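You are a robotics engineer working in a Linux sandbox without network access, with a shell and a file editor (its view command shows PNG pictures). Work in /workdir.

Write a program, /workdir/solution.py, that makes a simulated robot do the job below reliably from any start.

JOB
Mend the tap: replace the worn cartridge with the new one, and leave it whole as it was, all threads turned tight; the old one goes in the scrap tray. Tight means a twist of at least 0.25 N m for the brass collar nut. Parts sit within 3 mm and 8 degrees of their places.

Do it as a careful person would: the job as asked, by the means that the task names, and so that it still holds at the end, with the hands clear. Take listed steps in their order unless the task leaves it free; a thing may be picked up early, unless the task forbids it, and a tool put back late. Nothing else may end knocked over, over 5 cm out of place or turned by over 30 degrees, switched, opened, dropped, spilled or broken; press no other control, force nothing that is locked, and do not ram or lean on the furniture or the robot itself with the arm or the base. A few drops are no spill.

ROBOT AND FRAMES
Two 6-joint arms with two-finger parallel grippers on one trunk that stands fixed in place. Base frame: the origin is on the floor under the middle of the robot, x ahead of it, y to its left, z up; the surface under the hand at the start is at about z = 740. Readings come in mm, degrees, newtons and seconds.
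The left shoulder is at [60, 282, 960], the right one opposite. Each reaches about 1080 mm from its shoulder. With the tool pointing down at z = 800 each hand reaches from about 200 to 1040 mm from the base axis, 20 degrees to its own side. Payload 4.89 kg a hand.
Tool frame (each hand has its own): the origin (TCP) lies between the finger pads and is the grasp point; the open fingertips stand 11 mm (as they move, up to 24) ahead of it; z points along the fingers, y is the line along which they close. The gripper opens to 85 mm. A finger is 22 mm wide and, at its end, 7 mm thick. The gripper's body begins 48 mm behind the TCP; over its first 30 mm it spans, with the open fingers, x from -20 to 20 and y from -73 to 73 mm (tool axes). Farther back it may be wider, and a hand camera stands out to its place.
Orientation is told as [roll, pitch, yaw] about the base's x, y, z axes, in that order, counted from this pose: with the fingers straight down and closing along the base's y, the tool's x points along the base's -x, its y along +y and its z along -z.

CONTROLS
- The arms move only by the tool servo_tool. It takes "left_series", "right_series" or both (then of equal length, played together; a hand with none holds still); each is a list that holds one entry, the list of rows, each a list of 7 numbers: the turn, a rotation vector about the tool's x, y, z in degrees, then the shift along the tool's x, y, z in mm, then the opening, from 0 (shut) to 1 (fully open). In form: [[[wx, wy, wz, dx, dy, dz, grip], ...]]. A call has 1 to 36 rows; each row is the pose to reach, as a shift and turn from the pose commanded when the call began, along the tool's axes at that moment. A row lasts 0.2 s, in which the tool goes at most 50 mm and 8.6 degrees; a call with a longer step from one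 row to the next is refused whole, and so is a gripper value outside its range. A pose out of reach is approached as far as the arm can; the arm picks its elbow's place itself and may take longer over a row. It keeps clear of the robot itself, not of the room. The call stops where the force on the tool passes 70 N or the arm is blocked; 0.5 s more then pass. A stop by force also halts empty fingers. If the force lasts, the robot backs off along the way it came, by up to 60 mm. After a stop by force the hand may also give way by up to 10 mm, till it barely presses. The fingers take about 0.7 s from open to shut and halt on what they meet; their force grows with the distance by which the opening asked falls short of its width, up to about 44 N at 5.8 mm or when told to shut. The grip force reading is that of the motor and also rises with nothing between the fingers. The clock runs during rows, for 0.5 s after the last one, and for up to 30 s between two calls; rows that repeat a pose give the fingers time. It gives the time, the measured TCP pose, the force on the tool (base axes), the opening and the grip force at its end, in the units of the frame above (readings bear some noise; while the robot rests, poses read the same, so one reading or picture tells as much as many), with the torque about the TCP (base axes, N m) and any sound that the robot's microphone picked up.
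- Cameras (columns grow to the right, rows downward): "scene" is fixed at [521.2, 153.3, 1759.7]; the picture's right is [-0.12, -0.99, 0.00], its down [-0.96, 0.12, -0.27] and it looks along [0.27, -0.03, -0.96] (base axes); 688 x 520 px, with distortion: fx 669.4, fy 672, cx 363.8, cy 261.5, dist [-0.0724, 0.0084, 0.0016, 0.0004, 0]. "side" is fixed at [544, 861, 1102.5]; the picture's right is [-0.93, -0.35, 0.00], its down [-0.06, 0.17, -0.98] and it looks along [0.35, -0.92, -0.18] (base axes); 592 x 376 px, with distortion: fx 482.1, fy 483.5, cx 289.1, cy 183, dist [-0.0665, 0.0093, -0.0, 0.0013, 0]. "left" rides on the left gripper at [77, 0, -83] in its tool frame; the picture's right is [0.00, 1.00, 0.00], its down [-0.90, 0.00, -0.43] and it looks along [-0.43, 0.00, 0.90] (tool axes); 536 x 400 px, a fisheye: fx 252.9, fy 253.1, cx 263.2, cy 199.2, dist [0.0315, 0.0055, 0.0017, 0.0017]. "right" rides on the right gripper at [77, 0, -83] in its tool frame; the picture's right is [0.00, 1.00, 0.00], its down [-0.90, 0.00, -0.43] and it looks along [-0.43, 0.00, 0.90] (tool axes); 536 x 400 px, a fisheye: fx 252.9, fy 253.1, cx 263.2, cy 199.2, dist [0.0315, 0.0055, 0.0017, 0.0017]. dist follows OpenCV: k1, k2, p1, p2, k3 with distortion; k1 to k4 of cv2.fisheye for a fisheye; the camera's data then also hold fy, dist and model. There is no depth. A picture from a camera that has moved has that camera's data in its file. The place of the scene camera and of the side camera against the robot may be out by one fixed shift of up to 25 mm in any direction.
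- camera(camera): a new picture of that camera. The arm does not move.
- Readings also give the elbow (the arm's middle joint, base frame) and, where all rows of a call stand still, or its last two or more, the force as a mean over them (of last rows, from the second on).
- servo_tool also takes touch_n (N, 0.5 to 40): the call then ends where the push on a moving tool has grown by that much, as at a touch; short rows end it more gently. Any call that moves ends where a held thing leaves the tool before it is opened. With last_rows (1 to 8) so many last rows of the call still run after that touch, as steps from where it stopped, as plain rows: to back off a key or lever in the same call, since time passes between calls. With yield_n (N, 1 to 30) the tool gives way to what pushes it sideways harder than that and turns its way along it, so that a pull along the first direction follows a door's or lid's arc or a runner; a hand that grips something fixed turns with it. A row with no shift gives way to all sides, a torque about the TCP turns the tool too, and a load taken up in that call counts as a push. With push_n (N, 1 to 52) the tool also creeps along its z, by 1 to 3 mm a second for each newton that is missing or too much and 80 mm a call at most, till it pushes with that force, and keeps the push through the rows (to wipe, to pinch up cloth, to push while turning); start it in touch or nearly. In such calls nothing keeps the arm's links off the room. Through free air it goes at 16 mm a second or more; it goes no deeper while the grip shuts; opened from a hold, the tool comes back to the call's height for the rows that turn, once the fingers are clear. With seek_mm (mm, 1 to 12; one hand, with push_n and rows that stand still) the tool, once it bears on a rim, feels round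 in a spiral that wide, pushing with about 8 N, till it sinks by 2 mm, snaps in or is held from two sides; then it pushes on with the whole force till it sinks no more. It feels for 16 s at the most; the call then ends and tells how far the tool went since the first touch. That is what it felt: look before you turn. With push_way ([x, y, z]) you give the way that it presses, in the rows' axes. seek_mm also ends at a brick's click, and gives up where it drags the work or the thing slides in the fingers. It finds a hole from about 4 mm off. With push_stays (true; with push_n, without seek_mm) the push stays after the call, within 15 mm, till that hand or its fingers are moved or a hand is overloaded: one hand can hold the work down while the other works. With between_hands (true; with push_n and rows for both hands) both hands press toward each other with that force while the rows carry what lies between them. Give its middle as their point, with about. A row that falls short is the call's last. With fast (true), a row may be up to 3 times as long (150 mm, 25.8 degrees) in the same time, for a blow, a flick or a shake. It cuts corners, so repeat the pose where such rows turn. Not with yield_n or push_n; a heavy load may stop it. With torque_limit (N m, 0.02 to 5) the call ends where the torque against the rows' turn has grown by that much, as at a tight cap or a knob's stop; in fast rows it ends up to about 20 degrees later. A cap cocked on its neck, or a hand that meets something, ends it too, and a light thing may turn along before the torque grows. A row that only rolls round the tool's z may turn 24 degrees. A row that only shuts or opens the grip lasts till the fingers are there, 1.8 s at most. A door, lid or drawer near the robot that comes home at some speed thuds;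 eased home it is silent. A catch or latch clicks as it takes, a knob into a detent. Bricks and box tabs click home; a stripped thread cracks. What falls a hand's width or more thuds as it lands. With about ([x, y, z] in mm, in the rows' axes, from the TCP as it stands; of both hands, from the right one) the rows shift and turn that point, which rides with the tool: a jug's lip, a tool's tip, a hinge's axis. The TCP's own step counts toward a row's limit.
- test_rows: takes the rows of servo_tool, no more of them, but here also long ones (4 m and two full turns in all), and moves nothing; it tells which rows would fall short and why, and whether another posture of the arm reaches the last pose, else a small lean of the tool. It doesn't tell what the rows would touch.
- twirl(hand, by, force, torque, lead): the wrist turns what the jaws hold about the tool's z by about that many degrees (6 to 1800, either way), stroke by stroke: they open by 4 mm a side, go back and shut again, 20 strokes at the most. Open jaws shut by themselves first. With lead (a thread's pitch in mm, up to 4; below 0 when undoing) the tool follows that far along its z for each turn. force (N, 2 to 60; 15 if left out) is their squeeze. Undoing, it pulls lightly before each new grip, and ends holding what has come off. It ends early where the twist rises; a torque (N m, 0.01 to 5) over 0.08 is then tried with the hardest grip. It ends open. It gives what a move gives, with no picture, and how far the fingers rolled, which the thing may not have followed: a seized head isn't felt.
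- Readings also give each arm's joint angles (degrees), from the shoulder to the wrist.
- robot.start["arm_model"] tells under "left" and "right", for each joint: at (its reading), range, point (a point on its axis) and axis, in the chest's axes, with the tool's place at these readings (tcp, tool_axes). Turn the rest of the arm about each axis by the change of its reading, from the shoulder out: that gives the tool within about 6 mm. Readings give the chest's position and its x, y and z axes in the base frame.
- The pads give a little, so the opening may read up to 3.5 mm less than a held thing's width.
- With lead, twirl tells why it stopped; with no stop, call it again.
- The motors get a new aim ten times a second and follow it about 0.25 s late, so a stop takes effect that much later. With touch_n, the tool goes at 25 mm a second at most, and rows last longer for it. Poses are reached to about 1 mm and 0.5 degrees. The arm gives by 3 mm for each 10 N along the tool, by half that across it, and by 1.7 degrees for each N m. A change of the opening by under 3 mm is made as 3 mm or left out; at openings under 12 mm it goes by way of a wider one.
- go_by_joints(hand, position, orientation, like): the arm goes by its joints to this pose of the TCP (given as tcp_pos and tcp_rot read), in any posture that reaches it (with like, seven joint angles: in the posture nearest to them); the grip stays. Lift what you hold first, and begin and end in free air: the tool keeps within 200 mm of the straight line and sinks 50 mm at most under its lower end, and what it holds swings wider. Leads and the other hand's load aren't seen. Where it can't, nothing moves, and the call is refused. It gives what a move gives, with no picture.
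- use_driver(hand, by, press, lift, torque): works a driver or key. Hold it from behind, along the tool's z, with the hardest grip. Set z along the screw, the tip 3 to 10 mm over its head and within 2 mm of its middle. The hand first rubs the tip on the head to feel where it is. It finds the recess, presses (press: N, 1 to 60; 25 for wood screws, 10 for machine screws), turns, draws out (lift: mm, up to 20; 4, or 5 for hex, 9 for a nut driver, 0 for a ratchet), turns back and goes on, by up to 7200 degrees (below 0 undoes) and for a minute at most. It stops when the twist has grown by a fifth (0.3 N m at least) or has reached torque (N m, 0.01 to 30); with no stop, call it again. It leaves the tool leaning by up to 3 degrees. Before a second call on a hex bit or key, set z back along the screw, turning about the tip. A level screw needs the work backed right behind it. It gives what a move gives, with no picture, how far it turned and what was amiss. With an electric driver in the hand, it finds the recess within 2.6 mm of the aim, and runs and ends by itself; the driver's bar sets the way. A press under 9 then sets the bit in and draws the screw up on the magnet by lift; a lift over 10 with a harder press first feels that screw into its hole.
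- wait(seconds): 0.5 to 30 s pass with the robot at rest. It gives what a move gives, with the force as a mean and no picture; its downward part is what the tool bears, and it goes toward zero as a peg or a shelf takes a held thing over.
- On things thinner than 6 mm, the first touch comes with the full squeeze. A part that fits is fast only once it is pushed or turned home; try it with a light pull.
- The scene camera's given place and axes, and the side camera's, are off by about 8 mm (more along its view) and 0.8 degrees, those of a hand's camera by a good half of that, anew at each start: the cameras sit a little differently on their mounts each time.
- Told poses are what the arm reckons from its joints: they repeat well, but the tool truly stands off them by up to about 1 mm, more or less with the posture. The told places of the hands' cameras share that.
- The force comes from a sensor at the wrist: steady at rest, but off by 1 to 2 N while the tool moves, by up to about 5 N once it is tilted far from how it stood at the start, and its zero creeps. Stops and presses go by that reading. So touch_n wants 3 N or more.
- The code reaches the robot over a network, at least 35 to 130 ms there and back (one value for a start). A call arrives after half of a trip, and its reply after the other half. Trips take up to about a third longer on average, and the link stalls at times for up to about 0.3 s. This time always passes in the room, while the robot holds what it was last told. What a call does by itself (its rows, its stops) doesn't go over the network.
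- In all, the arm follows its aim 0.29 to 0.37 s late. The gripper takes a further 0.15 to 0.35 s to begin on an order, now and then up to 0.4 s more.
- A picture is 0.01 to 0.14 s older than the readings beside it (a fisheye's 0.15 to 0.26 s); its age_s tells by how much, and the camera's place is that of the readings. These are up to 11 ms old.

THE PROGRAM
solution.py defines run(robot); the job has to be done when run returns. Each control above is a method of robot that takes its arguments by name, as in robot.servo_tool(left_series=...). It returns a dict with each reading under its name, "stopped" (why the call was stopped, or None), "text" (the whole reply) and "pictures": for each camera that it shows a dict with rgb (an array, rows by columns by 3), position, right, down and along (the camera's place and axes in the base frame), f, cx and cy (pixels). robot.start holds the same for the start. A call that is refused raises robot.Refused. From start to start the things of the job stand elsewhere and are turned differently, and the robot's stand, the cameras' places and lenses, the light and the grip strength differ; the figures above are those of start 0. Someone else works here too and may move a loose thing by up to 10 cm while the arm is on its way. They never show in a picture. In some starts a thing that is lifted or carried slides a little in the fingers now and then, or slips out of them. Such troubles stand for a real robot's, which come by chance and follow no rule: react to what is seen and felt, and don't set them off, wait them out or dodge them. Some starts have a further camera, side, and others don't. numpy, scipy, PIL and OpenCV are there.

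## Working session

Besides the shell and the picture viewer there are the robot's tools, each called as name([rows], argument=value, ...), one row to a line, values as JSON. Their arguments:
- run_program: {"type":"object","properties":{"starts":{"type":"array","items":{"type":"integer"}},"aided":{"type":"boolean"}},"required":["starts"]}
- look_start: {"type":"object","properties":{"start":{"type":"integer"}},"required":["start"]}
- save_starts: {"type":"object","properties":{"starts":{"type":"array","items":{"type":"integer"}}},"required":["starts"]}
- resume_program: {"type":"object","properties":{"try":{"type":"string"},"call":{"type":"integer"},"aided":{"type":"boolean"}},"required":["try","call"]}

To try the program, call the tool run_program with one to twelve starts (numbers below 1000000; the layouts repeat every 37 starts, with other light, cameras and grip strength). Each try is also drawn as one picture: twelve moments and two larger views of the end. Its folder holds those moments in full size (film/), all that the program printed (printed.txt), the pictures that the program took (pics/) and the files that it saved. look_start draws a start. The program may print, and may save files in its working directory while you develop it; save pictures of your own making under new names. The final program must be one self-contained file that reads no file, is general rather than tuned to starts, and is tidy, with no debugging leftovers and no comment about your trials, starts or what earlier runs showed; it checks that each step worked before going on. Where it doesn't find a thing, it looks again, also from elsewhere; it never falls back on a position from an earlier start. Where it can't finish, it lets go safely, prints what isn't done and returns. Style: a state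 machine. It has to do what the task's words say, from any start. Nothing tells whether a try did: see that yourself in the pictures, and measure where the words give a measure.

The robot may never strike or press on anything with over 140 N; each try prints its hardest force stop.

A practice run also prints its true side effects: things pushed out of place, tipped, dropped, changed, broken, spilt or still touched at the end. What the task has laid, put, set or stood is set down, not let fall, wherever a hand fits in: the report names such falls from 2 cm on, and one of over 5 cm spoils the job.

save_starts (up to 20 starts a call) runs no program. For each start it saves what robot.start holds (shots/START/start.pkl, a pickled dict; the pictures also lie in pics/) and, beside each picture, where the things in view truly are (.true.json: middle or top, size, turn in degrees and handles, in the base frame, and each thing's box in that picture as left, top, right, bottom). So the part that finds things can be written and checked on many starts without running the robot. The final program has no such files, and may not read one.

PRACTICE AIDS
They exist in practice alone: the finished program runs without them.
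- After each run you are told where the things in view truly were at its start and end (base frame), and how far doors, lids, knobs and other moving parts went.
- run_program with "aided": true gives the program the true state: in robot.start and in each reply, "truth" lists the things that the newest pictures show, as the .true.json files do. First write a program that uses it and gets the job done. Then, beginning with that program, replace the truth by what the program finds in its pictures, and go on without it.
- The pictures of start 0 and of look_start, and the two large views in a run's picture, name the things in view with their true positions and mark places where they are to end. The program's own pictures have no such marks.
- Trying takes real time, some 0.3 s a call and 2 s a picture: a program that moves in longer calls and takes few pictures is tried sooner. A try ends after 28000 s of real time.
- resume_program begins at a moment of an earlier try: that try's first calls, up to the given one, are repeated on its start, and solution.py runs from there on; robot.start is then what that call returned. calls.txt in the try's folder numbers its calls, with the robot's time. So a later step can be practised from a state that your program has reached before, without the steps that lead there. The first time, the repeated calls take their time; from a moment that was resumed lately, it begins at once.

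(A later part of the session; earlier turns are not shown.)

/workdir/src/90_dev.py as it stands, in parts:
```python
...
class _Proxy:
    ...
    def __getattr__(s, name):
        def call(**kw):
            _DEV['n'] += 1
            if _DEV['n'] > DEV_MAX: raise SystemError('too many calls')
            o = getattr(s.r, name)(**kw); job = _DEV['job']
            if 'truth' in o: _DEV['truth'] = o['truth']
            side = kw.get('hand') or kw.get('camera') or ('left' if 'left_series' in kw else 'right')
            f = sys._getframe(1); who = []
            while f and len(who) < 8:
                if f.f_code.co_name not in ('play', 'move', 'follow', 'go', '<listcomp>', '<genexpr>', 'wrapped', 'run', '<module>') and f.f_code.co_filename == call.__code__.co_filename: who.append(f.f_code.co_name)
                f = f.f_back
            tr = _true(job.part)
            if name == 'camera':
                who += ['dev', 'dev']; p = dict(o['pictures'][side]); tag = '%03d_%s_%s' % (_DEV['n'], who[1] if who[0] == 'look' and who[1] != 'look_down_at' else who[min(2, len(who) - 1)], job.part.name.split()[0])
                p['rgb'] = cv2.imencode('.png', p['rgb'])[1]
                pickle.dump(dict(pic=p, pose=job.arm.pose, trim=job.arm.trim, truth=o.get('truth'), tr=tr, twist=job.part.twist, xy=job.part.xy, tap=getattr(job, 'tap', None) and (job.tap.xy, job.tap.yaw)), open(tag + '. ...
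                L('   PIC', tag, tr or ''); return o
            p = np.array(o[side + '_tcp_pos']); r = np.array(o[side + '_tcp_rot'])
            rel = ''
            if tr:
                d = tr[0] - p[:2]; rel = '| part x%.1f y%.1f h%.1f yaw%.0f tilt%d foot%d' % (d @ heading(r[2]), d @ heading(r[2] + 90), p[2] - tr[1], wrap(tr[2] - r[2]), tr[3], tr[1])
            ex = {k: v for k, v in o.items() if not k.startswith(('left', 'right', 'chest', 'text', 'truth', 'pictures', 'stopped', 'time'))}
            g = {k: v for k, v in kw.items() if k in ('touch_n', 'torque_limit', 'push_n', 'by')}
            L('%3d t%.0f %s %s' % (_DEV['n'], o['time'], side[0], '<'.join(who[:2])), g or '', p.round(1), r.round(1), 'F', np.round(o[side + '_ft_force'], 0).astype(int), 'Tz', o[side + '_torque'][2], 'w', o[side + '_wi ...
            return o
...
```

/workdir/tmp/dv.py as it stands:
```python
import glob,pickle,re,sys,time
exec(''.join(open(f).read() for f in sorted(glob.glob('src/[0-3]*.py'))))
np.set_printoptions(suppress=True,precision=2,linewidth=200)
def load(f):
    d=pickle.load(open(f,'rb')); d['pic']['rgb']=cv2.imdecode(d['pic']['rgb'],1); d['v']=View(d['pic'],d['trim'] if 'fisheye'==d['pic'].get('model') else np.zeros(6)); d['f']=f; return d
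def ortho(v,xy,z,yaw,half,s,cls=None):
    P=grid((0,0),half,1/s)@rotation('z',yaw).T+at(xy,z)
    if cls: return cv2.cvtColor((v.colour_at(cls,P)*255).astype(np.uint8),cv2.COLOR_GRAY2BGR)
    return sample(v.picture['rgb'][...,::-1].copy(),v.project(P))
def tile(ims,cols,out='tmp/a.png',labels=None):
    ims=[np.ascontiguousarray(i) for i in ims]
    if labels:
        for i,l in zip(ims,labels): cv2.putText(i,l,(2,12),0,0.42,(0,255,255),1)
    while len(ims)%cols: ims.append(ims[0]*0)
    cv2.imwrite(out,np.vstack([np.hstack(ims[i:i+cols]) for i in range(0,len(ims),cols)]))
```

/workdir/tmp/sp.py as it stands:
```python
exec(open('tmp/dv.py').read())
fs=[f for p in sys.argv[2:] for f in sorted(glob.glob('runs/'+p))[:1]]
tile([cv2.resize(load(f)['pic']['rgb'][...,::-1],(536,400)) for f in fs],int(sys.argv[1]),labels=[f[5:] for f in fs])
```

```bash
cd /workdir && grep -h -B2 -A2 "70 N\|passe" runs/020_start{20,40,41}/log.txt | sed 's/  */ /g' | cut -c1-250; echo; ./lg 020_start30 "== FIND new" 8; grep STATES runs/020_start42/log.txt
```

```text
288 t669 l feel_down<feel_foot {'touch_n': 5.0} [857.7 348.1 908.1] [0. 0.1 8.9] F [0 1 2] Tz 0.01 w 20.3 | part x0.4 y-0.2 h46.1 yaw0 tilt0 foot862 stopped in row 13 (left hand): TOUCH 
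 feel_foot 861.5
289 t671 l press<check_seat {'push_n': 52.0} [858. 349.4 906.8] [0.2 0.2 8.9] F [-3 2 5] Tz -0.01 w 20.0 | part x-0.1 y-1.5 h45.8 yaw0 tilt0 foot861 stopped in row 10 (left hand): the force on the tool passed its limit at 70 N (the readings are from 
290 t673 l rise<press [858.6 348.7 941.6] [ 0.1 -0.1 8.9] F [0 1 0] Tz -0.01 w 19.6 | part x-0.6 y-0.7 h80.6 yaw0 tilt0 foot861 {'stops so far': '1, the hardest at 70 N'}
291 t674 l travel<feel_foot [858. 348.2 926.7] [ 0.1 -0.1 8.9] F [0 1 0] Tz 0.0 w 19.6 | part x0.1 y-0.3 h65.7 yaw0 tilt0 foot861 {'stops so far': '1, the hardest at 70 N'}
292 t675 l settle<feel_foot [858.2 348.5 926.4] [ 0.1 -0.1 8.9] F [0 1 0] Tz -0.01 w 19.6 | part x-0.2 y-0.6 h65.4 yaw0 tilt0 foot861 {'stops so far': '1, the hardest at 70 N'}
293 t676 l open_to<feel_foot [858.2 348.4 926.5] [ 0.1 -0.1 8.9] F [0 1 0] Tz -0.01 w 19.6 | part x-0.2 y-0.5 h65.5 yaw0 tilt0 foot861 {'stops so far': '1, the hardest at 70 N'}
294 t679 l feel_down<feel_foot {'touch_n': 5.0} [858.1 348. 907. ] [0.1 0. 8.9] F [0 1 1] Tz 0.03 w 19.6 | part x0.0 y-0.1 h46.0 yaw0 tilt0 foot861 stopped in row 13 (left hand): TOUCH {'stops so far': '1, the hardest at 70 N'}
 feel_foot 860.4
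== WITHDRAW lever
295 t680 l open_to<withdraw [858. 348. 907.] [0.1 0. 8.9] F [0 1 0] Tz 0.03 w 53.6 | part x0.1 y-0.1 h46.0 yaw0 tilt0 foot861 {'stops so far': '1, the hardest at 70 N'}
296 t682 l travel<park [ 857.6 348.4 1079.2] [0.1 0. 8.9] F [0 1 0] Tz 0.02 w 53.6 | part x0.4 y-0.5 h218.2 yaw0 tilt0 foot861 {'stops so far': '1, the hardest at 70 N'}
297 t685 l travel<park [ 379.6 479.9 1079.6] [-0.2 -0.1 0.1] F [0 1 0] Tz 0.0 w 53.6 | part x478.3 y-132.8 h218.6 yaw9 tilt0 foot861 {'stops so far': '1, the hardest at 70 N'}
STATES survey gauge take_off(lever) lay_down take_off(dome) lay_down take_off(stop) lay_down take_off(collar) lay_down take_off(worn) scrap find(worn) find(new) pick_up fit check_seat find(collar) pick_up fit recover find(collar) pick_up fit tighten 
--
 59 t111 l feel_down<feel_foot {'touch_n': 5.0} [730.4 116.7 877.2] [ 0.1 0. -1.4] F [-1 -1 0] Tz 0.01 w 27.6 stopped in row 28 (left hand): TOUCH 
 feel_foot 845.6
 60 t112 l rise<straddle [730.4 116.7 877.2] [ 0. 0. -1.4] F [-1 -1 0] Tz 0.0 w 27.6 stopped in row 1 (left hand): the force on the tool passed its limit at 70 N (the readings are from after the stop) {'stops so far': '1, the hardest at 70 N'}
 61 t113 l open_to<straddle [730.4 116.7 877.1] [ 0.1 0. -1.4] F [ 0 0 -1] Tz 0.01 w 53.6 {'stops so far': '1, the hardest at 70 N'}
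 62 t114 l feel_down<straddle {'touch_n': 8.0} [730.3 116.7 870.2] [ 0.1 0. -1.4] F [0 0 0] Tz 0.03 w 53.6 {'stops so far': '1, the hardest at 70 N'}
 63 t116 l open_to<grip [730.3 116.7 870.2] [ 0. 0. -1.4] F [-1 0 0] Tz 0.04 w 33.6 {'stops so far': '1, the hardest at 70 N'}
 64 t119 l rise<take_off [730.2 116.6 900. ] [ 0. 0. -1.4] F [ 0 0 -2] Tz 0.0 w 33.6 {'stops so far': '1, the hardest at 70 N'}
== LAY_DOWN stop ring
 bare_spot [630.44 -43.57]
 65 t122 l carry<lay_down [630.5 -43.9 849.2] [ 0.1 0. -1.4] F [ 0 0 -1] Tz 0.01 w 33.6 {'stops so far': '1, the hardest at 70 N'}
 66 t126 l set_down<lay_down {'touch_n': 6} [630.9 -43.9 785.3] [ 0. 0. -1.4] F [0 0 0] Tz 0.04 w 33.6 {'stops so far': '1, the hardest at 70 N'}
 67 t129 l feel_down<set_down {'touch_n': 4.0} [630.8 -43.8 765.3] [ 0.1 0. -1.4] F [0 0 0] Tz 0.02 w 33.6 stopped in row 13 (left hand): TOUCH {'stops so far': '1, the hardest at 70 N'}
 68 t130 l open_to<set_down [630.8 -43.8 765.3] [ 0.1 0. -1.4] F [0 0 0] Tz 0.02 w 54.0 {'stops so far': '1, the hardest at 70 N'}
 69 t131 l set_down<lay_down [630.5 -43.8 800.3] [ 0. 0. -1.4] F [ 0 0 -1] Tz -0.02 w 54.0 {'stops so far': '1, the hardest at 70 N'}
== TAKE_OFF collar nut
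 70 t133 l travel<feel_foot [630.5 -43.6 926.2] [ 0. 0. -1.4] F [ 0 0 -1] Tz 0.0 w 54.0 {'stops so far': '1, the hardest at 70 N'}
 71 t134 l travel<feel_foot [731. 116.8 926.1] [-0.1 0.1 -1.4] F [ 0 -1 -1] Tz 0.01 w 54.0 {'stops so far': '1, the hardest at 70 N'}
 72 t135 l settle<feel_foot [730.7 116.4 925.8] [ 0.1 0. -1.4] F [ 0 -1 0] Tz 0.01 w 54.0 {'stops so far': '1, the hardest at 70 N'}
 73 t136 l open_to<feel_foot [730.7 116.4 925.8] [ 0.1 0. -1.4] F [-1 -1 -1] Tz 0.01 w 34.0 {'stops so far': '1, the hardest at 70 N'}
 74 t144 l feel_down<feel_foot {'touch_n': 5.0} [730.1 116.4 868.3] [ 0. 0.1 -1.4] F [0 0 0] Tz 0.01 w 34.0 stopped in row 32 (left hand): TOUCH {'stops so far': '1, the hardest at 70 N'}
 feel_foot 827.6999999999999
 75 t144 l rise<straddle [730.1 116.3 871.1] [ 0.1 0. -1.4] F [-1 0 -1] Tz 0.0 w 34.0 {'stops so far': '1, the hardest at 70 N'}
 76 t146 l open_to<straddle [730.1 116.3 871.1] [ 0.1 0. -1.4] F [ 0 0 -1] Tz 0.0 w 68.8 {'stops so far': '1, the hardest at 70 N'}
 77 t148 l feel_down<straddle {'touch_n': 8.0} [730.2 116.6 851.2] [ 0.1 0. -1.4] F [ 0 0 -1] Tz 0.03 w 68.8 {'stops so far': '1, the hardest at 70 N'}
 78 t150 l open_to<grip [730.2 116.6 851.4] [ 0. 0. -1.4] F [ 1 0 -1] Tz 0.06 w 48.4 {'stops so far': '1, the hardest at 70 N'}
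 79 t152 l unscrew<take_off {'torque_limit': 2.5} [730.7 116.1 851.8] [ 0. 0. 125.7] F [ 1 -1 -7] Tz -0.04 w 48.4 {'stops so far': '1, the hardest at 70 N'}
 80 t153 l unscrew<take_off {'touch_n': 12} [730.7 116.1 851.9] [ 0. 0. 125.8] F [-1 0 -1] Tz 0.0 w 48.4 stopped in row 4 (left hand): TOUCH {'stops so far': '1, the hardest at 70 N'}
 81 t155 l open_to<unscrew [730.7 116.1 851.9] [ 0. 0. 125.8] F [ 0 0 -1] Tz 0.0 w 60.4 {'stops so far': '1, the hardest at 70 N'}
 82 t157 l unscrew<take_off [730.7 116.3 852.5] [ -0.1 0. -34.5] F [ 0 0 -1] Tz 0.02 w 60.4 {'stops so far': '1, the hardest at 70 N'}
 83 t159 l unscrew<take_off [730.7 116.3 852.3] [ -0.2 -0.1 -174.5] F [ 0 0 -1] Tz 0.01 w 60.4 {'stops so far': '1, the hardest at 70 N'}
 84 t161 l open_to<grip [730.7 116.6 852.4] [ -0.1 -0.1 -174.5] F [ 0 -1 -1] Tz -0.03 w 49.2 {'stops so far': '1, the hardest at 70 N'}
 85 t164 l unscrew<take_off {'torque_limit': 2.5} [730.2 116.6 853. ] [ 0. -0.1 -14.2] F [ 1 1 -1] Tz 0.03 w 49.2 {'stops so far': '1, the hardest at 70 N'}
 86 t166 l unscrew<take_off {'torque_limit': 2.5} [730.7 116.1 853.8] [ -0.1 0. 125.6] F [ 0 0 -4] Tz -0.04 w 49.2 {'stops so far': '1, the hardest at 70 N'}
 87 t167 l unscrew<take_off {'touch_n': 12} [730.7 116.1 853.8] [ -0.1 0. 125.6] F [ 0 0 -1] Tz 0.01 w 49.2 stopped in row 4 (left hand): TOUCH {'stops so far': '1, the hardest at 70 N'}
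 88 t168 l open_to<unscrew [730.7 116.1 853.9] [ -0.1 0. 125.6] F [ 0 0 -1] Tz 0.01 w 61.2 {'stops so far': '1, the hardest at 70 N'}
 89 t171 l unscrew<take_off [730.7 116.1 854. ] [ -0.2 -0.1 -34.4] F [ 0 0 -1] Tz 0.02 w 61.2 {'stops so far': '1, the hardest at 70 N'}
 90 t173 l unscrew<take_off [730.7 116. 854. ] [ 0. -0.1 -174.6] F [-1 0 -2] Tz 0.0 w 61.2 {'stops so far': '1, the hardest at 70 N'}
 91 t175 l open_to<grip [730.7 116.3 854.1] [ 0. 0. -174.3] F [ 1 -2 -1] Tz -0.04 w 49.2 {'stops so far': '1, the hardest at 70 N'}
 92 t177 l unscrew<take_off {'torque_limit': 2.5} [730.6 116.3 854.8] [ 0. 0. -14.3] F [-1 0 -4] Tz -0.05 w 49.2 {'stops so far': '1, the hardest at 70 N'}
 93 t179 l unscrew<take_off {'torque_limit': 2.5} [730.6 116. 855.3] [ 0. 0. 125.7] F [ 0 0 -6] Tz -0.03 w 49.2 {'stops so far': '1, the hardest at 70 N'}
 94 t181 l unscrew<take_off {'touch_n': 12} [730.6 116. 855.3] [ 0. 0. 125.7] F [-2 1 -5] Tz 0.01 w 49.2 stopped in row 4 (left hand): TOUCH {'stops so far': '1, the hardest at 70 N'}
 95 t182 l open_to<unscrew [730.7 116. 855.5] [ -0.1 0. 125.7] F [ 0 0 -1] Tz -0.01 w 60.0 {'stops so far': '1, the hardest at 70 N'}
 96 t185 l unscrew<take_off [730.7 116. 855.5] [ -0.2 -0.1 -34.5] F [ 0 -1 -1] Tz 0.01 w 60.0 {'stops so far': '1, the hardest at 70 N'}
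 97 t187 l unscrew<take_off [730.6 115.9 854.8] [ 0. -0.1 -174.6] F [ 0 0 -1] Tz 0.01 w 60.0 {'stops so far': '1, the hardest at 70 N'}
 98 t189 l open_to<grip [730.6 116.1 855. ] [ 0. 0. -174.6] F [0 0 0] Tz 0.02 w 48.4 {'stops so far': '1, the hardest at 70 N'}
 99 t191 l unscrew<take_off {'torque_limit': 2.5} [730.5 116.1 855.7] [ 0. -0.1 -14.2] F [-1 -1 -3] Tz -0.04 w 48.4 {'stops so far': '1, the hardest at 70 N'}
100 t193 l unscrew<take_off {'torque_limit': 2.5} [730.4 116.3 856.4] [ 0. -0.1 125.7] F [ 0 -1 -6] Tz -0.07 w 48.4 {'stops so far': '1, the hardest at 70 N'}
101 t195 l unscrew<take_off {'touch_n': 12} [730.4 116.3 856.4] [ 0. -0.1 125.7] F [-2 0 -5] Tz -0.02 w 48.4 stopped in row 4 (left hand): TOUCH {'stops so far': '1, the hardest at 70 N'}
102 t197 l open_to<unscrew [730.5 116.3 856.6] [ 0. 0. 125.7] F [ 0 -1 -1] Tz 0.01 w 60.4 {'stops so far': '1, the hardest at 70 N'}
103 t199 l unscrew<take_off [730.5 116.3 856.6] [ -0.1 -0.1 -34.5] F [0 0 0] Tz 0.02 w 60.4 {'stops so far': '1, the hardest at 70 N'}
104 t201 l unscrew<take_off [730.5 116.4 856.5] [ 0. 0. -174.5] F [ 0 0 -1] Tz -0.01 w 60.4 {'stops so far': '1, the hardest at 70 N'}
105 t203 l open_to<grip [730.5 116.4 856.4] [ 0. 0. -174.6] F [ 0 0 -1] Tz 0.0 w 49.2 {'stops so far': '1, the hardest at 70 N'}
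106 t206 l unscrew<take_off {'torque_limit': 2.5} [730.4 116.5 857.7] [ 0.1 0. -14.3] F [-1 -1 -2] Tz 0.01 w 49.2 {'stops so far': '1, the hardest at 70 N'}
107 t208 l unscrew<take_off {'torque_limit': 2.5} [730.5 116.5 859. ] [ 0.2 0. 125.7] F [ 0 -1 -1] Tz 0.02 w 49.2 {'stops so far': '1, the hardest at 70 N'}
108 t209 l unscrew<take_off {'touch_n': 12} [730.4 116.5 867.2] [ 0.2 0. 125.7] F [ 0 -1 -2] Tz -0.01 w 49.2 {'stops so far': '1, the hardest at 70 N'}
109 t212 l rise<take_off [730.3 116.8 897.3] [ 0.2 0. 125.7] F [ 0 0 -2] Tz -0.01 w 49.2 {'stops so far': '1, the hardest at 70 N'}
== LAY_DOWN collar nut
 bare_spot [665.44 331.43]
110 t217 l carry<lay_down [665.3 331. 849. ] [ 0.1 0.2 -1.2] F [ 0 -1 -1] Tz 0.02 w 49.2 {'stops so far': '1, the hardest at 70 N'}
111 t220 l set_down<lay_down {'touch_n': 6} [665.4 331.1 785.7] [ 0.1 0.2 -1.2] F [ 0 0 -1] Tz 0.01 w 49.2 {'stops so far': '1, the hardest at 70 N'}
112 t223 l feel_down<set_down {'touch_n': 4.0} [665.9 331.3 764. ] [ 0.1 0.2 -1.1] F [ 0 0 -1] Tz 0.0 w 49.2 stopped in row 13 (left hand): TOUCH {'stops so far': '1, the hardest at 70 N'}
113 t225 l open_to<set_down [665.9 331.3 764. ] [ 0.1 0.2 -1.1] F [-1 0 -1] Tz 0.0 w 69.2 {'stops so far': '1, the hardest at 70 N'}
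114 t226 l set_down<lay_down [665.4 331.2 798.9] [ 0.1 0.2 -1.2] F [ 0 -1 -1] Tz -0.02 w 69.2 {'stops so far': '1, the hardest at 70 N'}
== TAKE_OFF worn cartridge
115 t227 l travel<feel_foot [665.2 331.2 926.3] [ 0.1 0.1 -1.1] F [ 0 0 -1] Tz 0.01 w 69.2 {'stops so far': '1, the hardest at 70 N'}
116 t230 l travel<feel_foot [730.6 117.4 925.8] [ 0.1 0.2 -1.2] F [ 0 0 -1] Tz 0.02 w 69.2 {'stops so far': '1, the hardest at 70 N'}
117 t232 l settle<feel_foot [730.7 116.3 925.8] [ 0.1 0.2 -1.1] F [ 0 0 -1] Tz 0.02 w 69.2 {'stops so far': '1, the hardest at 70 N'}
118 t233 l open_to<feel_foot [730.7 116.3 925.8] [ 0.1 0.2 -1.1] F [ 0 0 -1] Tz 0.02 w 0.0 {'stops so far': '1, the hardest at 70 N'}
119 t237 l feel_down<feel_foot {'touch_n': 5.0} [730.4 116.3 899.8] [ 0.1 0.2 -1.1] F [ 0 -1 0] Tz 0.0 w 0.0 stopped in row 17 (left hand): TOUCH {'stops so far': '1, the hardest at 70 N'}
 feel_foot 806.1999999999999
120 t238 l rise<straddle [730.6 116.5 902.7] [ 0.1 0.2 -1.1] F [0 0 0] Tz 0.0 w 0.0 {'stops so far': '1, the hardest at 70 N'}
121 t240 l open_to<straddle [730.6 116.5 902.8] [ 0.1 0.2 -1.1] F [0 0 0] Tz 0.01 w 45.6 {'stops so far': '1, the hardest at 70 N'}
122 t242 l feel_down<straddle {'touch_n': 8.0} [730.5 116.5 868.6] [ 0.1 0.2 -1.1] F [ 0 0 -1] Tz 0.02 w 45.6 {'stops so far': '1, the hardest at 70 N'}
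123 t244 l open_to<grip [730.5 116.4 868.6] [ 0.1 0.2 -1.1] F [ 0 0 -1] Tz -0.05 w 24.8 {'stops so far': '1, the hardest at 70 N'}
124 t247 l rise<take_off [730.8 116.6 902.9] [ 0.1 0.2 -1.1] F [ 0 -1 -2] Tz 0.01 w 24.8 {'stops so far': '1, the hardest at 70 N'}
== SCRAP worn cartridge
125 t248 l travel<look_down_at [730.3 116.6 925.9] [ 0.1 0.2 -1.1] F [ 0 0 -1] Tz -0.01 w 24.8 {'stops so far': '1, the hardest at 70 N'}
126 t250 l travel<look_down_at [ 784.8 -106.2 926.2] [ -0.1 -0.2 -36.1] F [ 0 0 -1] Tz 0.02 w 24.8 {'stops so far': '1, the hardest at 70 N'}
127 t250 l look<look_down_at [ 785.2 -105.9 926. ] [ -0.1 -0.2 -36. ] F [ 0 0 -2] Tz 0.03 w 24.8 {'stops so far': '1, the hardest at 70 N'}
 PIC 128_find_tray_worn (array([ 785.21, -105.88]), 863.0, -36.0, 0)
 match ['TRAY_LOOK'] Sighting(xy=array([ 757.44, -210.57]), yaw=np.float64(82.5), score=0.8441985249519348)
129 t253 l carry<scrap [ 738.6 -194.2 886.9] [ 0.1 -2. -42.1] F [ 0 -1 -2] Tz 0.02 w 24.8 | part x0.9 y-0.3 h62.9 yaw0 tilt2 foot824 {'stops so far': '1, the hardest at 70 N'}
130 t254 l look<scrap [ 739. -193.7 887.4] [ 0.1 -2. -42.1] F [-1 0 -1] Tz 0.02 w 24.8 | part x1.0 y0.5 h63.4 yaw0 tilt2 foot824 {'stops so far': '1, the hardest at 70 N'}
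 PIC 131_scrap_worn (array([ 740.11, -194. ]), 824.0, -42.0, 2)
132 t257 l set_down<scrap {'touch_n': 6} [ 744.7 -199.2 827.6] [ 0.1 -2. -42.1] F [-1 -1 -2] Tz 0.01 w 24.8 | part x0.8 y-0.3 h63.6 yaw0 tilt2 foot764 {'stops so far': '1, the hardest at 70 N'}
133 t261 l feel_down<set_down {'touch_n': 4.0} [ 744.4 -198.8 807.2] [ 0.1 -2. -42.1] F [0 0 0] Tz 0.02 w 24.8 | part x0.7 y0.3 h63.2 yaw0 tilt2 foot744 stopped in row 14 (left hand): TOUCH {'stops so far': '1, the hardest at 70 N'}
134 t262 l open_to<set_down [ 744.4 -198.8 807.2] [ 0.1 -2. -42.1] F [ 0 -1 -1] Tz 0.01 w 45.6 | part x2.1 y0.3 h63.2 yaw0 tilt0 foot744 {'stops so far': '1, the hardest at 70 N'}
135 t263 l set_down<scrap [ 743.5 -197.6 841.8] [ 0.1 -2. -42.1] F [ 0 0 -1] Tz 0.01 w 45.6 | part x3.6 y-0.0 h97.8 yaw0 tilt0 foot744 {'stops so far': '1, the hardest at 70 N'}
== FIND worn cartridge
136 t265 l travel<park [ 689.6 -149.3 1079.9] [ 0.1 -2.1 -42.1] F [ 0 -1 -1] Tz 0.02 w 45.6 | part x75.9 y0.3 h335.9 yaw0 tilt0 foot744 {'stops so far': '1, the hardest at 70 N'}
137 t269 l travel<park [ 379.5 479.5 1079.2] [-0.3 -0.1 0. ] F [ 0 -1 0] Tz 0.02 w 45.6 | part x366.6 y-679.5 h335.2 yaw-42 tilt0 foot744 {'stops so far': '1, the hardest at 70 N'}
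138 t274 r travel<look_down_at [ 830.5 -188.9 926.4] [-0.1 0. 16.5] F [-1 0 0] Tz 0.03 w 85.2 | part x-84.1 y13.3 h182.4 yaw-58 tilt0 foot744 {'stops so far': '1, the hardest at 70 N'}
139 t275 r look<look_down_at [ 830.7 -188. 926.1] [-0.1 0. 16.5] F [-1 0 0] Tz 0.04 w 85.2 | part x-84.5 y12.5 h182.1 yaw-58 tilt0 foot744 {'stops so far': '1, the hardest at 70 N'}
 PIC 140_look_for_part_worn (array([ 746.11, -200. ]), 744.0, -42.0, 0)
 spot ['WORN_LOOK'] Sighting(xy=array([ 747.44, -199.57]), yaw=np.float64(0.0), score=0.8040766716003418)
--
 in_tray True
== FIND new cartridge
141 t278 r travel<park [ 831.1 -187.7 1079.7] [-0.1 -0.1 16.5] F [0 0 0] Tz 0.02 w 85.2 | part x-226.5 y289.6 h339.7 yaw-80 tilt0 foot740 {'stops so far': '1, the hardest at 70 N'}
< truncated lines 115-223 >
....1 0.1 -1.6] F [ 0 0 -1] Tz 0.0 w 28.0 | part x0.7 y-0.4 h80.9 yaw1 tilt0 foot845 {'stops so far': '1, the hardest at 70 N'}
221 t536 l feel_down<feel_foot {'touch_n': 5.0} [730.5 116.5 877.1] [-0.1 0.1 -1.5] F [0 0 1] Tz 0.02 w 28.0 | part x0.5 y0.5 h32.1 yaw0 tilt0 foot845 stopped in row 28 (left hand): TOUCH {'stops so far': '1, the hardest at 70 N'}
 feel_foot 845.5
== FIND dome cover
222 t537 l travel<look_down_at [730.1 116.5 925.7] [-0.1 0.1 -1.5] F [ 0 0 -1] Tz 0.01 w 28.0 | part x56.3 y177.0 h185.7 yaw0 tilt0 foot740 {'stops so far': '1, the hardest at 70 N'}
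223 t539 l travel<look_down_at [866.1 278.2 926.1] [ 0.1 0.1 -9.7] F [-1 -1 0] Tz 0.01 w 28.0 | part x-76.4 y0.9 h186.1 yaw9 tilt0 foot740 {'stops so far': '1, the hardest at 70 N'}
224 t540 l look<look_down_at [866.2 278.2 925.6] [ 0.2 0.1 -9.7] F [-1 -1 0] Tz 0.01 w 28.0 | part x-76.5 y0.9 h185.6 yaw9 tilt0 foot740 {'stops so far': '1, the hardest at 70 N'}
 PIC 225_look_for_part_dome (array([791., 292.]), 740.0, -1.0, 0)
 spot ['DOME_LOOK'] Sighting(xy=array([791.44, 292.43]), yaw=np.float64(0.0), score=0.936557948589325)
--
== PICK_UP dome cover
 plan_grip [790.66 292.65 764. 0. 0. -1.32]
226 t544 l travel<approach [789.8 292.7 925.7] [ 0.1 0. -1.2] F [0 0 0] Tz 0.01 w 76.4 | part x1.2 y-0.7 h185.7 yaw0 tilt0 foot740 {'stops so far': '1, the hardest at 70 N'}
227 t544 l settle<approach [789.8 292.6 925.7] [ 0.1 0. -1.2] F [ 0 0 -1] Tz 0.01 w 76.4 | part x1.2 y-0.6 h185.7 yaw0 tilt0 foot740 {'stops so far': '1, the hardest at 70 N'}
228 t549 l approach<pick_up {'touch_n': 10} [790.9 292.6 833.9] [ 0.1 0. -1.2] F [1 0 1] Tz 0.03 w 76.4 | part x0.1 y-0.6 h93.9 yaw0 tilt0 foot740 {'stops so far': '1, the hardest at 70 N'}
229 t551 l approach<pick_up {'touch_n': 10} [791. 292.5 804.6] [ 0.1 0. -1.2] F [0 0 0] Tz 0.02 w 76.4 | part x0.0 y-0.5 h64.6 yaw0 tilt0 foot740 {'stops so far': '1, the hardest at 70 N'}
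230 t552 l look<pick_up [790.9 292.5 804.8] [ 0.1 0. -1.2] F [0 0 0] Tz 0.03 w 76.4 | part x0.1 y-0.5 h64.8 yaw0 tilt0 foot740 {'stops so far': '1, the hardest at 70 N'}
 PIC 231_pick_up_dome (array([791., 292.]), 740.0, -1.0, 0)
 match ['DOME_LOOK'] Sighting(xy=array([789.66, 292.65]), yaw=np.float64(-1.3244060853993176), score=0.7833606004714966)
232 t555 l pick_up {'touch_n': 5} [790.2 292.8 763.6] [ 0.1 0. -1.2] F [ 0 -1 0] Tz 0.02 w 76.4 | part x0.8 y-0.8 h23.6 yaw0 tilt0 foot740 {'stops so far': '1, the hardest at 70 N'}
233 t557 l open_to<grip [790.2 292.9 763.7] [ 0.1 0. -1.2] F [0 0 1] Tz 0.02 w 54.0 | part x0.8 y0.1 h23.7 yaw0 tilt0 foot740 {'stops so far': '1, the hardest at 70 N'}
 way_out [0. 0.]
234 t558 l rise<pick_up [791.1 292.8 779.5] [ 0.1 0. -1.2] F [ 0 -1 -1] Tz 0.0 w 54.0 | part x-0.1 y0.2 h23.5 yaw0 tilt0 foot756 {'stops so far': '1, the hardest at 70 N'}
== FIT dome cover
235 t562 l carry<fit [730.6 116.4 926.1] [ 0.1 0. -1.2] F [0 0 0] Tz 0.01 w 54.0 | part x0.4 y-0.4 h24.1 yaw0 tilt0 foot902 {'stops so far': '1, the hardest at 70 N'}
236 t563 l settle<fit [730.6 116.5 926. ] [ 0.1 0. -1.2] F [ 0 0 -1] Tz 0.0 w 54.0 | part x0.4 y0.5 h24.0 yaw0 tilt0 foot902 {'stops so far': '1, the hardest at 70 N'}
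237 t564 l fit [730.6 116.4 926. ] [ 0.1 0. -1.2] F [0 0 0] Tz 0.0 w 54.0 | part x0.4 y0.6 h24.0 yaw0 tilt0 foot902 {'stops so far': '1, the hardest at 70 N'}
238 t571 l feel_down<fit {'touch_n': 6.0} [730.5 116.5 853.1] [ 0.1 0. -1.2] F [-1 0 0] Tz 0.01 w 54.0 | part x0.5 y0.5 h24.1 yaw0 tilt0 foot829 stopped in row 32 (left hand): TOUCH {'stops so far': '1, the hardest at 70 N'}
239 t573 l feel_down<fit {'touch_n': 30.0} [730.1 116.3 851.7] [ 0.1 -0.2 -1.2] F [-7 3 28] Tz 0.02 w 54.0 | part x0.9 y0.7 h23.7 yaw0 tilt0 foot828 {'heard': 'snap', 'stops so far': '1, the hardest at 70 N'}
240 t576 l open_to<fit [730.2 116.4 851.7] [ 0.1 -0.1 -1.2] F [0 0 0] Tz 0.01 w 74.0 | part x0.8 y0.6 h23.7 yaw0 tilt0 foot828 {'stops so far': '1, the hardest at 70 N'}
== CHECK_SEAT dome cover
241 t577 l travel<feel_foot [730.3 116.5 926.2] [ 0.1 -0.1 -1.2] F [ 0 0 -1] Tz 0.02 w 74.0 | part x0.7 y0.5 h98.2 yaw0 tilt0 foot828 {'stops so far': '1, the hardest at 70 N'}
242 t578 l travel<feel_foot [730.4 116.5 926. ] [ 0.1 -0.1 -1.2] F [ 0 0 -1] Tz 0.01 w 74.0 | part x0.6 y0.5 h98.0 yaw0 tilt0 foot828 {'stops so far': '1, the hardest at 70 N'}
243 t579 l settle<feel_foot [730.4 116.5 926. ] [ 0.1 -0.1 -1.2] F [ 0 0 -1] Tz 0.02 w 74.0 | part x0.6 y0.5 h98.0 yaw0 tilt0 foot828 {'stops so far': '1, the hardest at 70 N'}
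244 t581 l open_to<feel_foot [730.4 116.4 926.1] [ 0.1 -0.1 -1.2] F [ 0 -1 -1] Tz 0.02 w 28.4 | part x0.6 y0.6 h98.1 yaw0 tilt0 foot828 {'stops so far': '1, the hardest at 70 N'}
245 t586 l feel_down<feel_foot {'touch_n': 5.0} [730.3 116.7 882.9] [ 0.1 -0.1 -1.2] F [ 0 -1 1] Tz 0.0 w 28.4 | part x0.7 y0.3 h54.9 yaw0 tilt0 foot828 stopped in row 24 (left hand): TOUCH {'stops so far': '1, the hardest at 70 N'}
 feel_foot 828.3
== FIND lever
246 t587 l travel<look_down_at [730.3 116.5 925.9] [ 0.1 -0.1 -1.2] F [ 0 -1 -1] Tz 0.0 w 28.4 | part x-175.0 y56.3 h185.9 yaw0 tilt0 foot740 {'stops so far': '1, the hardest at 70 N'}
247 t589 l travel<look_down_at [624.7 142.3 925.8] [ -0.1 0. -26. ] F [ 0 0 -1] Tz 0.03 w 28.4 | part x-76.3 y0.8 h185.8 yaw25 tilt0 foot740 {'stops so far': '1, the hardest at 70 N'}
248 t590 l look<look_down_at [624.5 142.2 925.8] [ -0.1 0.1 -26. ] F [ 0 0 -1] Tz 0.03 w 28.4 | part x-76.1 y1.0 h185.8 yaw25 tilt0 foot740 {'stops so far': '1, the hardest at 70 N'}
 PIC 249_look_for_part_lever (array([556.5 , 176.45]), 740.0, -1.0, 0)
 spot ['LEVER_LOOK'] Sighting(xy=array([556.44, 176.43]), yaw=np.float64(3.0), score=0.8524748086929321)
--
== PICK_UP lever
 plan_grip [556.02 176.94 765. 0. 0. -0.85]
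250 t597 l travel<approach [556.1 177.4 925.8] [-0.2 -0.3 -0.9] F [ 0 -1 0] Tz 0.0 w 66.4 | part x0.4 y-0.9 h185.8 yaw-0 tilt0 foot740 {'stops so far': '1, the hardest at 70 N'}
251 t598 l settle<approach [556.2 177.1 925.6] [-0.2 -0.2 -1.1] F [0 0 0] Tz 0.01 w 66.4 | part x0.3 y-0.6 h185.6 yaw0 tilt0 foot740 {'stops so far': '1, the hardest at 70 N'}
252 t602 l approach<pick_up {'touch_n': 10} [556.1 177.1 835. ] [-0.2 -0.2 -1.1] F [ 0 -1 0] Tz 0.0 w 66.4 | part x0.4 y-0.6 h95.0 yaw0 tilt0 foot740 {'stops so far': '1, the hardest at 70 N'}
253 t604 l approach<pick_up {'touch_n': 10} [556.2 176.9 796.9] [-0.2 -0.2 -1.1] F [ 0 -1 -1] Tz 0.01 w 66.4 | part x0.3 y-0.4 h56.9 yaw0 tilt0 foot740 {'stops so far': '1, the hardest at 70 N'}
254 t605 l look<pick_up [556.2 177. 796.9] [-0.2 -0.2 -1.1] F [ 0 -1 -1] Tz 0.01 w 66.4 | part x0.3 y-0.5 h56.9 yaw0 tilt0 foot740 {'stops so far': '1, the hardest at 70 N'}
 PIC 255_pick_up_lever (array([556.5 , 176.45]), 740.0, -1.0, 0)
 match ['LEVER_LOOK'] Sighting(xy=array([556.02, 176.94]), yaw=np.float64(-0.8498080450097234), score=0.9485675096511841)
256 t608 l pick_up {'touch_n': 5} [556.3 177. 764.9] [-0.2 -0.2 -1.1] F [0 0 0] Tz 0.02 w 66.4 | part x0.2 y-0.5 h24.9 yaw0 tilt0 foot740 {'stops so far': '1, the hardest at 70 N'}
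257 t610 l open_to<grip [556.3 177. 765. ] [-0.3 -0.2 -1.1] F [0 0 0] Tz 0.02 w 44.0 | part x0.2 y-0.5 h25.0 yaw0 tilt0 foot740 {'stops so far': '1, the hardest at 70 N'}
 way_out [0. 0.]
258 t611 l rise<pick_up [555.8 176.9 780.1] [-0.2 -0.2 -1.1] F [ 0 0 -1] Tz 0.01 w 44.0 | part x-0.3 y0.5 h25.1 yaw0 tilt0 foot755 {'stops so far': '1, the hardest at 70 N'}
== FIT lever
259 t615 l carry<fit [730. 116.3 925.8] [-0.1 -0.1 -1.1] F [-1 0 -2] Tz 0.02 w 44.0 | part x0.5 y0.2 h24.8 yaw0 tilt0 foot901 {'stops so far': '1, the hardest at 70 N'}
260 t616 l settle<fit [730. 116.3 925.8] [-0.1 -0.1 -1.1] F [-1 0 -2] Tz 0.02 w 44.0 | part x0.5 y0.2 h24.8 yaw0 tilt0 foot901 {'stops so far': '1, the hardest at 70 N'}
261 t617 l fit [730. 116.3 925.8] [-0.1 -0.1 -1.1] F [-1 0 -2] Tz 0.02 w 44.0 | part x0.5 y0.2 h24.8 yaw0 tilt0 foot901 {'stops so far': '1, the hardest at 70 N'}
262 t622 l feel_down<fit {'touch_n': 6.0} [731. 116.3 886.9] [-0.2 -0.1 -1.1] F [-1 0 1] Tz 0.01 w 44.0 | part x-0.5 y0.1 h24.9 yaw0 tilt0 foot862 stopped in row 19 (left hand): TOUCH {'stops so far': '1, the hardest at 70 N'}
263 t624 l feel_down<fit {'touch_n': 30.0} [731. 116.2 886.7] [-0.2 -0.5 -1.1] F [-3 2 27] Tz 0.01 w 44.0 | part x-0.5 y0.2 h25.7 yaw0 tilt0 foot861 {'stops so far': '1, the hardest at 70 N'}
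264 t627 l open_to<fit [731.1 116.4 887. ] [-0.3 -0.2 -1.1] F [0 0 0] Tz 0.0 w 64.0 | part x-0.6 y0.0 h25.0 yaw0 tilt0 foot862 {'stops so far': '1, the hardest at 70 N'}
== CHECK_SEAT lever
265 t628 l travel<feel_foot [730.2 116.2 926.6] [ 0.1 -0.1 -1.5] F [0 0 0] Tz 0.02 w 64.0 | part x0.3 y0.3 h64.6 yaw0 tilt0 foot862 {'stops so far': '1, the hardest at 70 N'}
266 t629 l travel<feel_foot [730.2 116.3 926.4] [ 0.1 -0.1 -1.4] F [0 0 0] Tz 0.02 w 64.0 | part x0.3 y0.2 h64.4 yaw0 tilt0 foot862 {'stops so far': '1, the hardest at 70 N'}
267 t630 l settle<feel_foot [730.2 116.3 926.4] [ 0.1 -0.1 -1.5] F [0 0 0] Tz 0.02 w 64.0 | part x0.3 y0.2 h64.4 yaw0 tilt0 foot862 {'stops so far': '1, the hardest at 70 N'}
268 t631 l open_to<feel_foot [730.2 116.3 926.4] [ 0.1 -0.1 -1.5] F [0 0 0] Tz 0.02 w 20.0 | part x0.3 y0.2 h64.4 yaw0 tilt0 foot862 {'stops so far': '1, the hardest at 70 N'}
269 t634 l feel_down<feel_foot {'touch_n': 5.0} [730.5 116.3 909. ] [ 0. -0.1 -1.5] F [0 0 0] Tz 0.03 w 20.0 | part x-0.0 y0.2 h47.0 yaw0 tilt0 foot862 stopped in row 12 (left hand): TOUCH {'stops so far': '1, the hardest at 70 N'}
 feel_foot 862.4
270 t638 l press<check_seat {'push_n': 52.0} [729.9 116.5 907.6] [ 0.1 -0.3 -1.5] F [-11 5 52] Tz 0.04 w 19.6 | part x0.6 y-0.0 h46.6 yaw0 tilt0 foot861 {'heard': 'snap', 'stops so far': '1, the hardest at 70 N'}
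271 t639 l rise<press [730.1 116.6 916.1] [ 0. 0.1 -1.6] F [0 0 0] Tz 0.01 w 20.4 | part x0.4 y-0.1 h55.1 yaw1 tilt0 foot861 stopped in row 5 (left hand): the held thing left the tool {'stops so far': '1, the hardest at 70 N'}
272 t640 l travel<feel_foot [730. 116.9 925.8] [ 0.1 0.1 -1.6] F [0 0 0] Tz 0.02 w 20.4 | part x0.5 y-0.4 h64.8 yaw1 tilt0 foot861 {'stops so far': '1, the hardest at 70 N'}
273 t641 l travel<feel_foot [730. 116.9 925.8] [ 0.1 0.1 -1.6] F [0 0 0] Tz 0.01 w 20.4 | part x0.5 y-0.4 h64.8 yaw1 tilt0 foot861 {'stops so far': '1, the hardest at 70 N'}
274 t642 l settle<feel_foot [730. 116.9 925.7] [ 0.1 0.1 -1.6] F [0 0 0] Tz 0.02 w 20.4 | part x0.5 y-0.4 h64.7 yaw1 tilt0 foot861 {'stops so far': '1, the hardest at 70 N'}
275 t643 l open_to<feel_foot [730. 116.9 925.7] [ 0.1 0.1 -1.6] F [0 0 0] Tz 0.02 w 20.4 | part x0.5 y-0.4 h64.7 yaw1 tilt0 foot861 {'stops so far': '1, the hardest at 70 N'}
276 t646 l feel_down<feel_foot {'touch_n': 5.0} [730.7 116.9 907.9] [ 0. 0.1 -1.6] F [0 1 1] Tz 0.02 w 20.4 | part x-0.2 y-0.5 h46.9 yaw1 tilt0 foot861 stopped in row 13 (left hand): TOUCH {'stops so far': '1, the hardest at 70 N'}
 feel_foot 861.3
== WITHDRAW lever
277 t647 l open_to<withdraw [730.7 116.9 907.9] [ 0. 0.1 -1.6] F [0 0 0] Tz 0.02 w 54.4 | part x-0.2 y-0.5 h46.9 yaw1 tilt0 foot861 {'stops so far': '1, the hardest at 70 N'}
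278 t649 l travel<park [ 730.8 116.4 1080.2] [ 0. 0.1 -1.6] F [ 0 0 -1] Tz 0.03 w 54.4 | part x-0.3 y0.0 h219.2 yaw1 tilt0 foot861 {'stops so far': '1, the hardest at 70 N'}
279 t652 l travel<park [ 379.5 479.9 1078.9] [ 0. 0. -0.2] F [0 0 0] Tz 0.0 w 54.4 | part x352.3 y-362.2 h217.9 yaw-1 tilt0 foot861 {'stops so far': '1, the hardest at 70 N'}
STATES survey gauge take_off(lever) lay_down take_off(dome) lay_down take_off(stop) lay_down take_off(collar) lay_down take_off(worn) scrap find(worn) find(new) pick_up fit check_seat find(collar) pick_up fit tighten check_seat find(stop) pick_up fit
--
282 t655 l feel_down<feel_foot {'touch_n': 5.0} [792.7 287.9 909.2] [0. 0.1 7.2] F [ 0 -1 2] Tz 0.02 w 20.0 | part x-0.3 y0.4 h47.2 yaw-1 tilt0 foot862 stopped in row 11 (left hand): TOUCH 
 feel_foot 862.6
283 t657 l press<check_seat {'push_n': 52.0} [792.9 287.9 908.1] [0.1 0.1 7.2] F [-2 1 5] Tz 0.02 w 22.4 | part x-0.5 y0.5 h47.1 yaw-1 tilt0 foot861 stopped in row 10 (left hand): the force on the tool passed its limit at 70 N (the readings are from 
284 t659 l rise<press [793.2 287.6 944. ] [ 0.1 -0.1 7.2] F [0 1 1] Tz 0.02 w 19.6 | part x0.1 y0.8 h83.0 yaw1 tilt0 foot861 {'stops so far': '1, the hardest at 70 N'}
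285 t660 l travel<feel_foot [792.2 287.9 925.5] [ 0.1 -0.1 7.2] F [0 1 2] Tz 0.01 w 19.6 | part x1.0 y0.4 h64.5 yaw1 tilt0 foot861 {'stops so far': '1, the hardest at 70 N'}
286 t661 l settle<feel_foot [792.1 288. 925.7] [ 0.1 -0.1 7.2] F [0 0 2] Tz 0.02 w 19.6 | part x1.1 y0.2 h64.7 yaw1 tilt0 foot861 {'stops so far': '1, the hardest at 70 N'}
287 t662 l open_to<feel_foot [792.1 288. 925.7] [ 0.1 -0.1 7.2] F [0 0 2] Tz 0.01 w 19.6 | part x1.1 y0.2 h64.7 yaw1 tilt0 foot861 {'stops so far': '1, the hardest at 70 N'}
288 t665 l feel_down<feel_foot {'touch_n': 5.0} [792.6 287.6 908.1] [0.1 0. 7.2] F [-1 0 1] Tz 0.02 w 19.6 | part x0.7 y0.7 h47.1 yaw1 tilt0 foot861 stopped in row 13 (left hand): TOUCH {'stops so far': '1, the hardest at 70 N'}
 feel_foot 861.5
== WITHDRAW lever
289 t666 l open_to<withdraw [792.6 287.6 908.2] [0.1 0. 7.2] F [0 0 1] Tz 0.03 w 54.7 | part x0.7 y0.7 h47.2 yaw1 tilt0 foot861 {'stops so far': '1, the hardest at 70 N'}
290 t668 l travel<park [ 792.3 287.7 1079.1] [0.1 0. 7.2] F [0 0 0] Tz -0.01 w 54.7 | part x1.0 y0.6 h218.1 yaw1 tilt0 foot861 {'stops so far': '1, the hardest at 70 N'}
291 t671 l travel<park [ 379.9 479.7 1079.2] [ 0.1 -0.2 0. ] F [0 0 1] Tz 0.02 w 54.7 | part x413.3 y-191.3 h218.2 yaw8 tilt0 foot861 {'stops so far': '1, the hardest at 70 N'}
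STATES survey gauge take_off(lever) lay_down take_off(dome) lay_down take_off(stop) lay_down take_off(collar) lay_down take_off(worn) scrap find(worn) find(new) pick_up fit check_seat find(collar) pick_up fit tighten check_seat find(stop) pick_up fin

== FIND new cartridge
 spot ['NEW_LOOK'] (xy=([552.35, -2.74]), yaw=(0.0), score=0.41)
 spot ['NEW_LYING_LOOK'] (xy=([529.15, -12.34]), yaw=(25.5), score=0.23)
 spot ['NEW_LOOK'] (xy=([561.52, -5.12]), yaw=(0.0), score=0.16)
 spot ['NEW_LYING_LOOK'] (xy=([573.12, 6.68]), yaw=(-151.5), score=0.37)
 spot ['NEW_LOOK'] (xy=([922.22, 53.93]), yaw=(0.0), score=0.08)
 spot ['NEW_LYING_LOOK'] (xy=([978.42, -24.87]), yaw=(168.0), score=0.14)
 spot ['NEW_LOOK'] (xy=([980.56, 210.08]), yaw=(0.0), score=0.17)
STATES  survey gauge take_off(lever) lay_down take_off(dome) lay_down take_off(stop) lay_down take_off(collar) lay_down take_off(worn) scrap find(worn) find(new) pick_up fit check_seat find(collar) pick_up fit tighten check_seat find(stop) pick_up fit check_seat take_off(stop) recover find(stop) pick_up drag_clear find(stop) pick_up find(stop) pick_up find(stop) pick_up find(stop) pick_up find(stop) pick_up find(stop) pick_up find(stop) pick_up find(stop) pick_up find(stop) pick_up find(stop) pick_up find(stop) pick_up find(stop) pick_up find(stop) pick_up find(stop) pick_up find(stop) pick_up find(stop) pick_up find(stop) pick_up find(stop) pick_up drag_clear find(stop) pick_up
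```

```bash
cd /workdir && sed -i "s/'pictures', 'stopped', 'time'/'pictures', 'stop', 'time'/" src/90_dev.py; ./lg 020_start42 "== TAKE_OFF stop" 9; ./lg 020_start42 "== FIT stop" 30; grep -h -A8 "== TAKE_OFF stop\|== CHECK_SEAT stop" runs/0{18,20}_*/log.txt | grep "  feel_foot" | awk '{printf "%.1f ", $2}'; python3 tmp/sp.py 2 '020_start30/*look_for_part_new*' '020_start3/*look_for_part_lever*'
```

```text
== TAKE_OFF stop ring
 58 t108 l open_to<feel_foot [799.5 218.5 926.1] [ 0. -0.1 12. ] F [0 0 0] Tz 0.0 w 27.6 
 59 t114 l feel_down<feel_foot {'touch_n': 5.0} [799.4 218.6 880.9] [ 0. -0.1 12. ] F [0 0 0] Tz 0.0 w 27.6 TOUCH 
 feel_foot 849.3
 60 t115 l rise<straddle [799.8 218.7 880.2] [ 0. 0. 12.] F [0 0 0] Tz 0.0 w 27.6 
 61 t117 l open_to<straddle [799.8 218.7 880.2] [ 0. 0. 12.] F [0 0 0] Tz 0.0 w 53.6 
 62 t118 l feel_down<straddle {'touch_n': 8.0} [799.9 218.6 869.9] [ 0. 0. 12.] F [0 0 0] Tz 0.0 w 53.6 
 63 t120 l open_to<grip [799.9 218.6 869.9] [ 0. 0. 12.] F [0 0 0] Tz 0.0 w 33.6 
 64 t123 l rise<take_off [799.8 218.7 899.8] [ 0. 0. 12.] F [0 0 0] Tz -0.01 w 33.6 
== FIT stop ring
209 t511 l carry<fit [800.2 218.3 926. ] [ 0. 0.2 12.2] F [0 0 0] Tz -0.02 w 33.6 | part x-0.0 y0.7 h25.0 yaw-0 tilt0 foot901 
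211 t513 l fit [800.3 218.6 926. ] [ 0. 0.2 12.2] F [0 0 0] Tz -0.02 w 33.6 | part x-0.2 y0.5 h25.0 yaw-0 tilt0 foot901 
212 t519 l feel_down<fit {'touch_n': 6.0} [800.5 218.6 869.9] [ 0. 0.2 12.2] F [0 0 1] Tz -0.02 w 33.6 | part x-0.4 y0.5 h24.9 yaw-0 tilt0 foot845 TOUCH 
213 t520 l open_to<fit [800.5 218.6 869.9] [ 0. 0.2 12.2] F [0 0 0] Tz 0.0 w 53.6 | part x-0.4 y0.5 h24.9 yaw-0 tilt0 foot845 
== CHECK_SEAT stop ring
217 t525 l open_to<feel_foot [800. 218.9 926.2] [ 0. 0.2 12.2] F [0 0 0] Tz -0.02 w 27.6 | part x0.0 y0.1 h81.2 yaw-0 tilt0 foot845 
218 t531 l feel_down<feel_foot {'touch_n': 5.0} [800.2 219. 877.4] [ 0. 0.2 12.2] F [0 0 0] Tz -0.02 w 27.6 | part x-0.2 y0.0 h32.4 yaw-0 tilt0 foot845 TOUCH 
 feel_foot 845.8
== TAKE_OFF stop ring
222 t535 l open_to<feel_foot [800.1 218.9 925.6] [ 0. 0.2 12.2] F [ 0 0 -1] Tz -0.01 w 27.6 | part x-0.1 y0.1 h80.6 yaw-0 tilt0 foot845 
223 t541 l feel_down<feel_foot {'touch_n': 5.0} [800.1 218.9 877.3] [ 0. 0.2 12.2] F [0 0 0] Tz -0.01 w 27.6 | part x-0.1 y0.1 h32.3 yaw-0 tilt0 foot845 TOUCH 
 feel_foot 845.69
== RECOVER stop ring
224 t542 l open_to<recover [800.1 218.9 877.2] [ 0. 0.2 12.2] F [0 0 0] Tz -0.01 w 53.6 | part x-0.1 y0.1 h32.2 yaw-0 tilt0 foot845 
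228 t547 l open_to<feel_foot [800.1 219.1 925.9] [ 0. 0.2 12.2] F [0 0 0] Tz -0.02 w 27.6 | part x-0.1 y-0.1 h80.9 yaw-0 tilt0 foot845 
229 t553 l feel_down<feel_foot {'touch_n': 5.0} [800.2 219. 877.1] [ 0. 0.2 12.2] F [0 0 1] Tz -0.01 w 27.6 | part x-0.2 y0.0 h32.1 yaw-0 tilt0 foot845 TOUCH 
 feel_foot 845.5
== FIND stop ring
 spot ['RING_LOOK'] (xy=([831.1, 248.9]), yaw=(0.0), score=0.17)
 spot ['RING_EDGE_LOOK'] (xy=([834.1, 237.9]), yaw=(133.5), score=0.28)
 spot ['RING_LOOK'] (xy=([784.29, 24.04]), yaw=(0.0), score=0.57)
 spot ['RING_EDGE_LOOK'] (xy=([851.29, 245.04]), yaw=(112.5), score=0.75)
 spot ['RING_LOOK'] (xy=([764.29, 207.04]), yaw=(0.0), score=0.29)
 spot ['RING_EDGE_LOOK'] (xy=([995.29, 308.04]), yaw=(28.5), score=0.36)
 spot ['RING_LOOK'] (xy=([776.66, 23.21]), yaw=(0.0), score=0.46)
 spot ['RING_EDGE_LOOK'] (xy=([801.66, 34.21]), yaw=(45.0), score=0.77)
 spot ['RING_LOOK'] (xy=([800.66, -25.79]), yaw=(0.0), score=0.64)
 spot ['RING_EDGE_LOOK'] (xy=([795.66, 34.21]), yaw=(52.5), score=0.75)
 spot ['RING_LOOK'] (xy=([777.41, 174.01]), yaw=(0.0), score=0.17)
844.9 845.2 846.2 846.1 845.2 845.3 844.5 844.5 845.0 845.0 845.7 845.7 846.3 846.2 845.3 845.5 845.6 845.3 845.5 846.0 845.7 845.5 845.3 845.3 844.5 844.5 845.2 845.2 845.5 845.4 846.0 845.5 845.9 845.3 845.2 845.6 845.5 845.5 845.8 849.3 845.8 845.7 845.2 845.3 
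```

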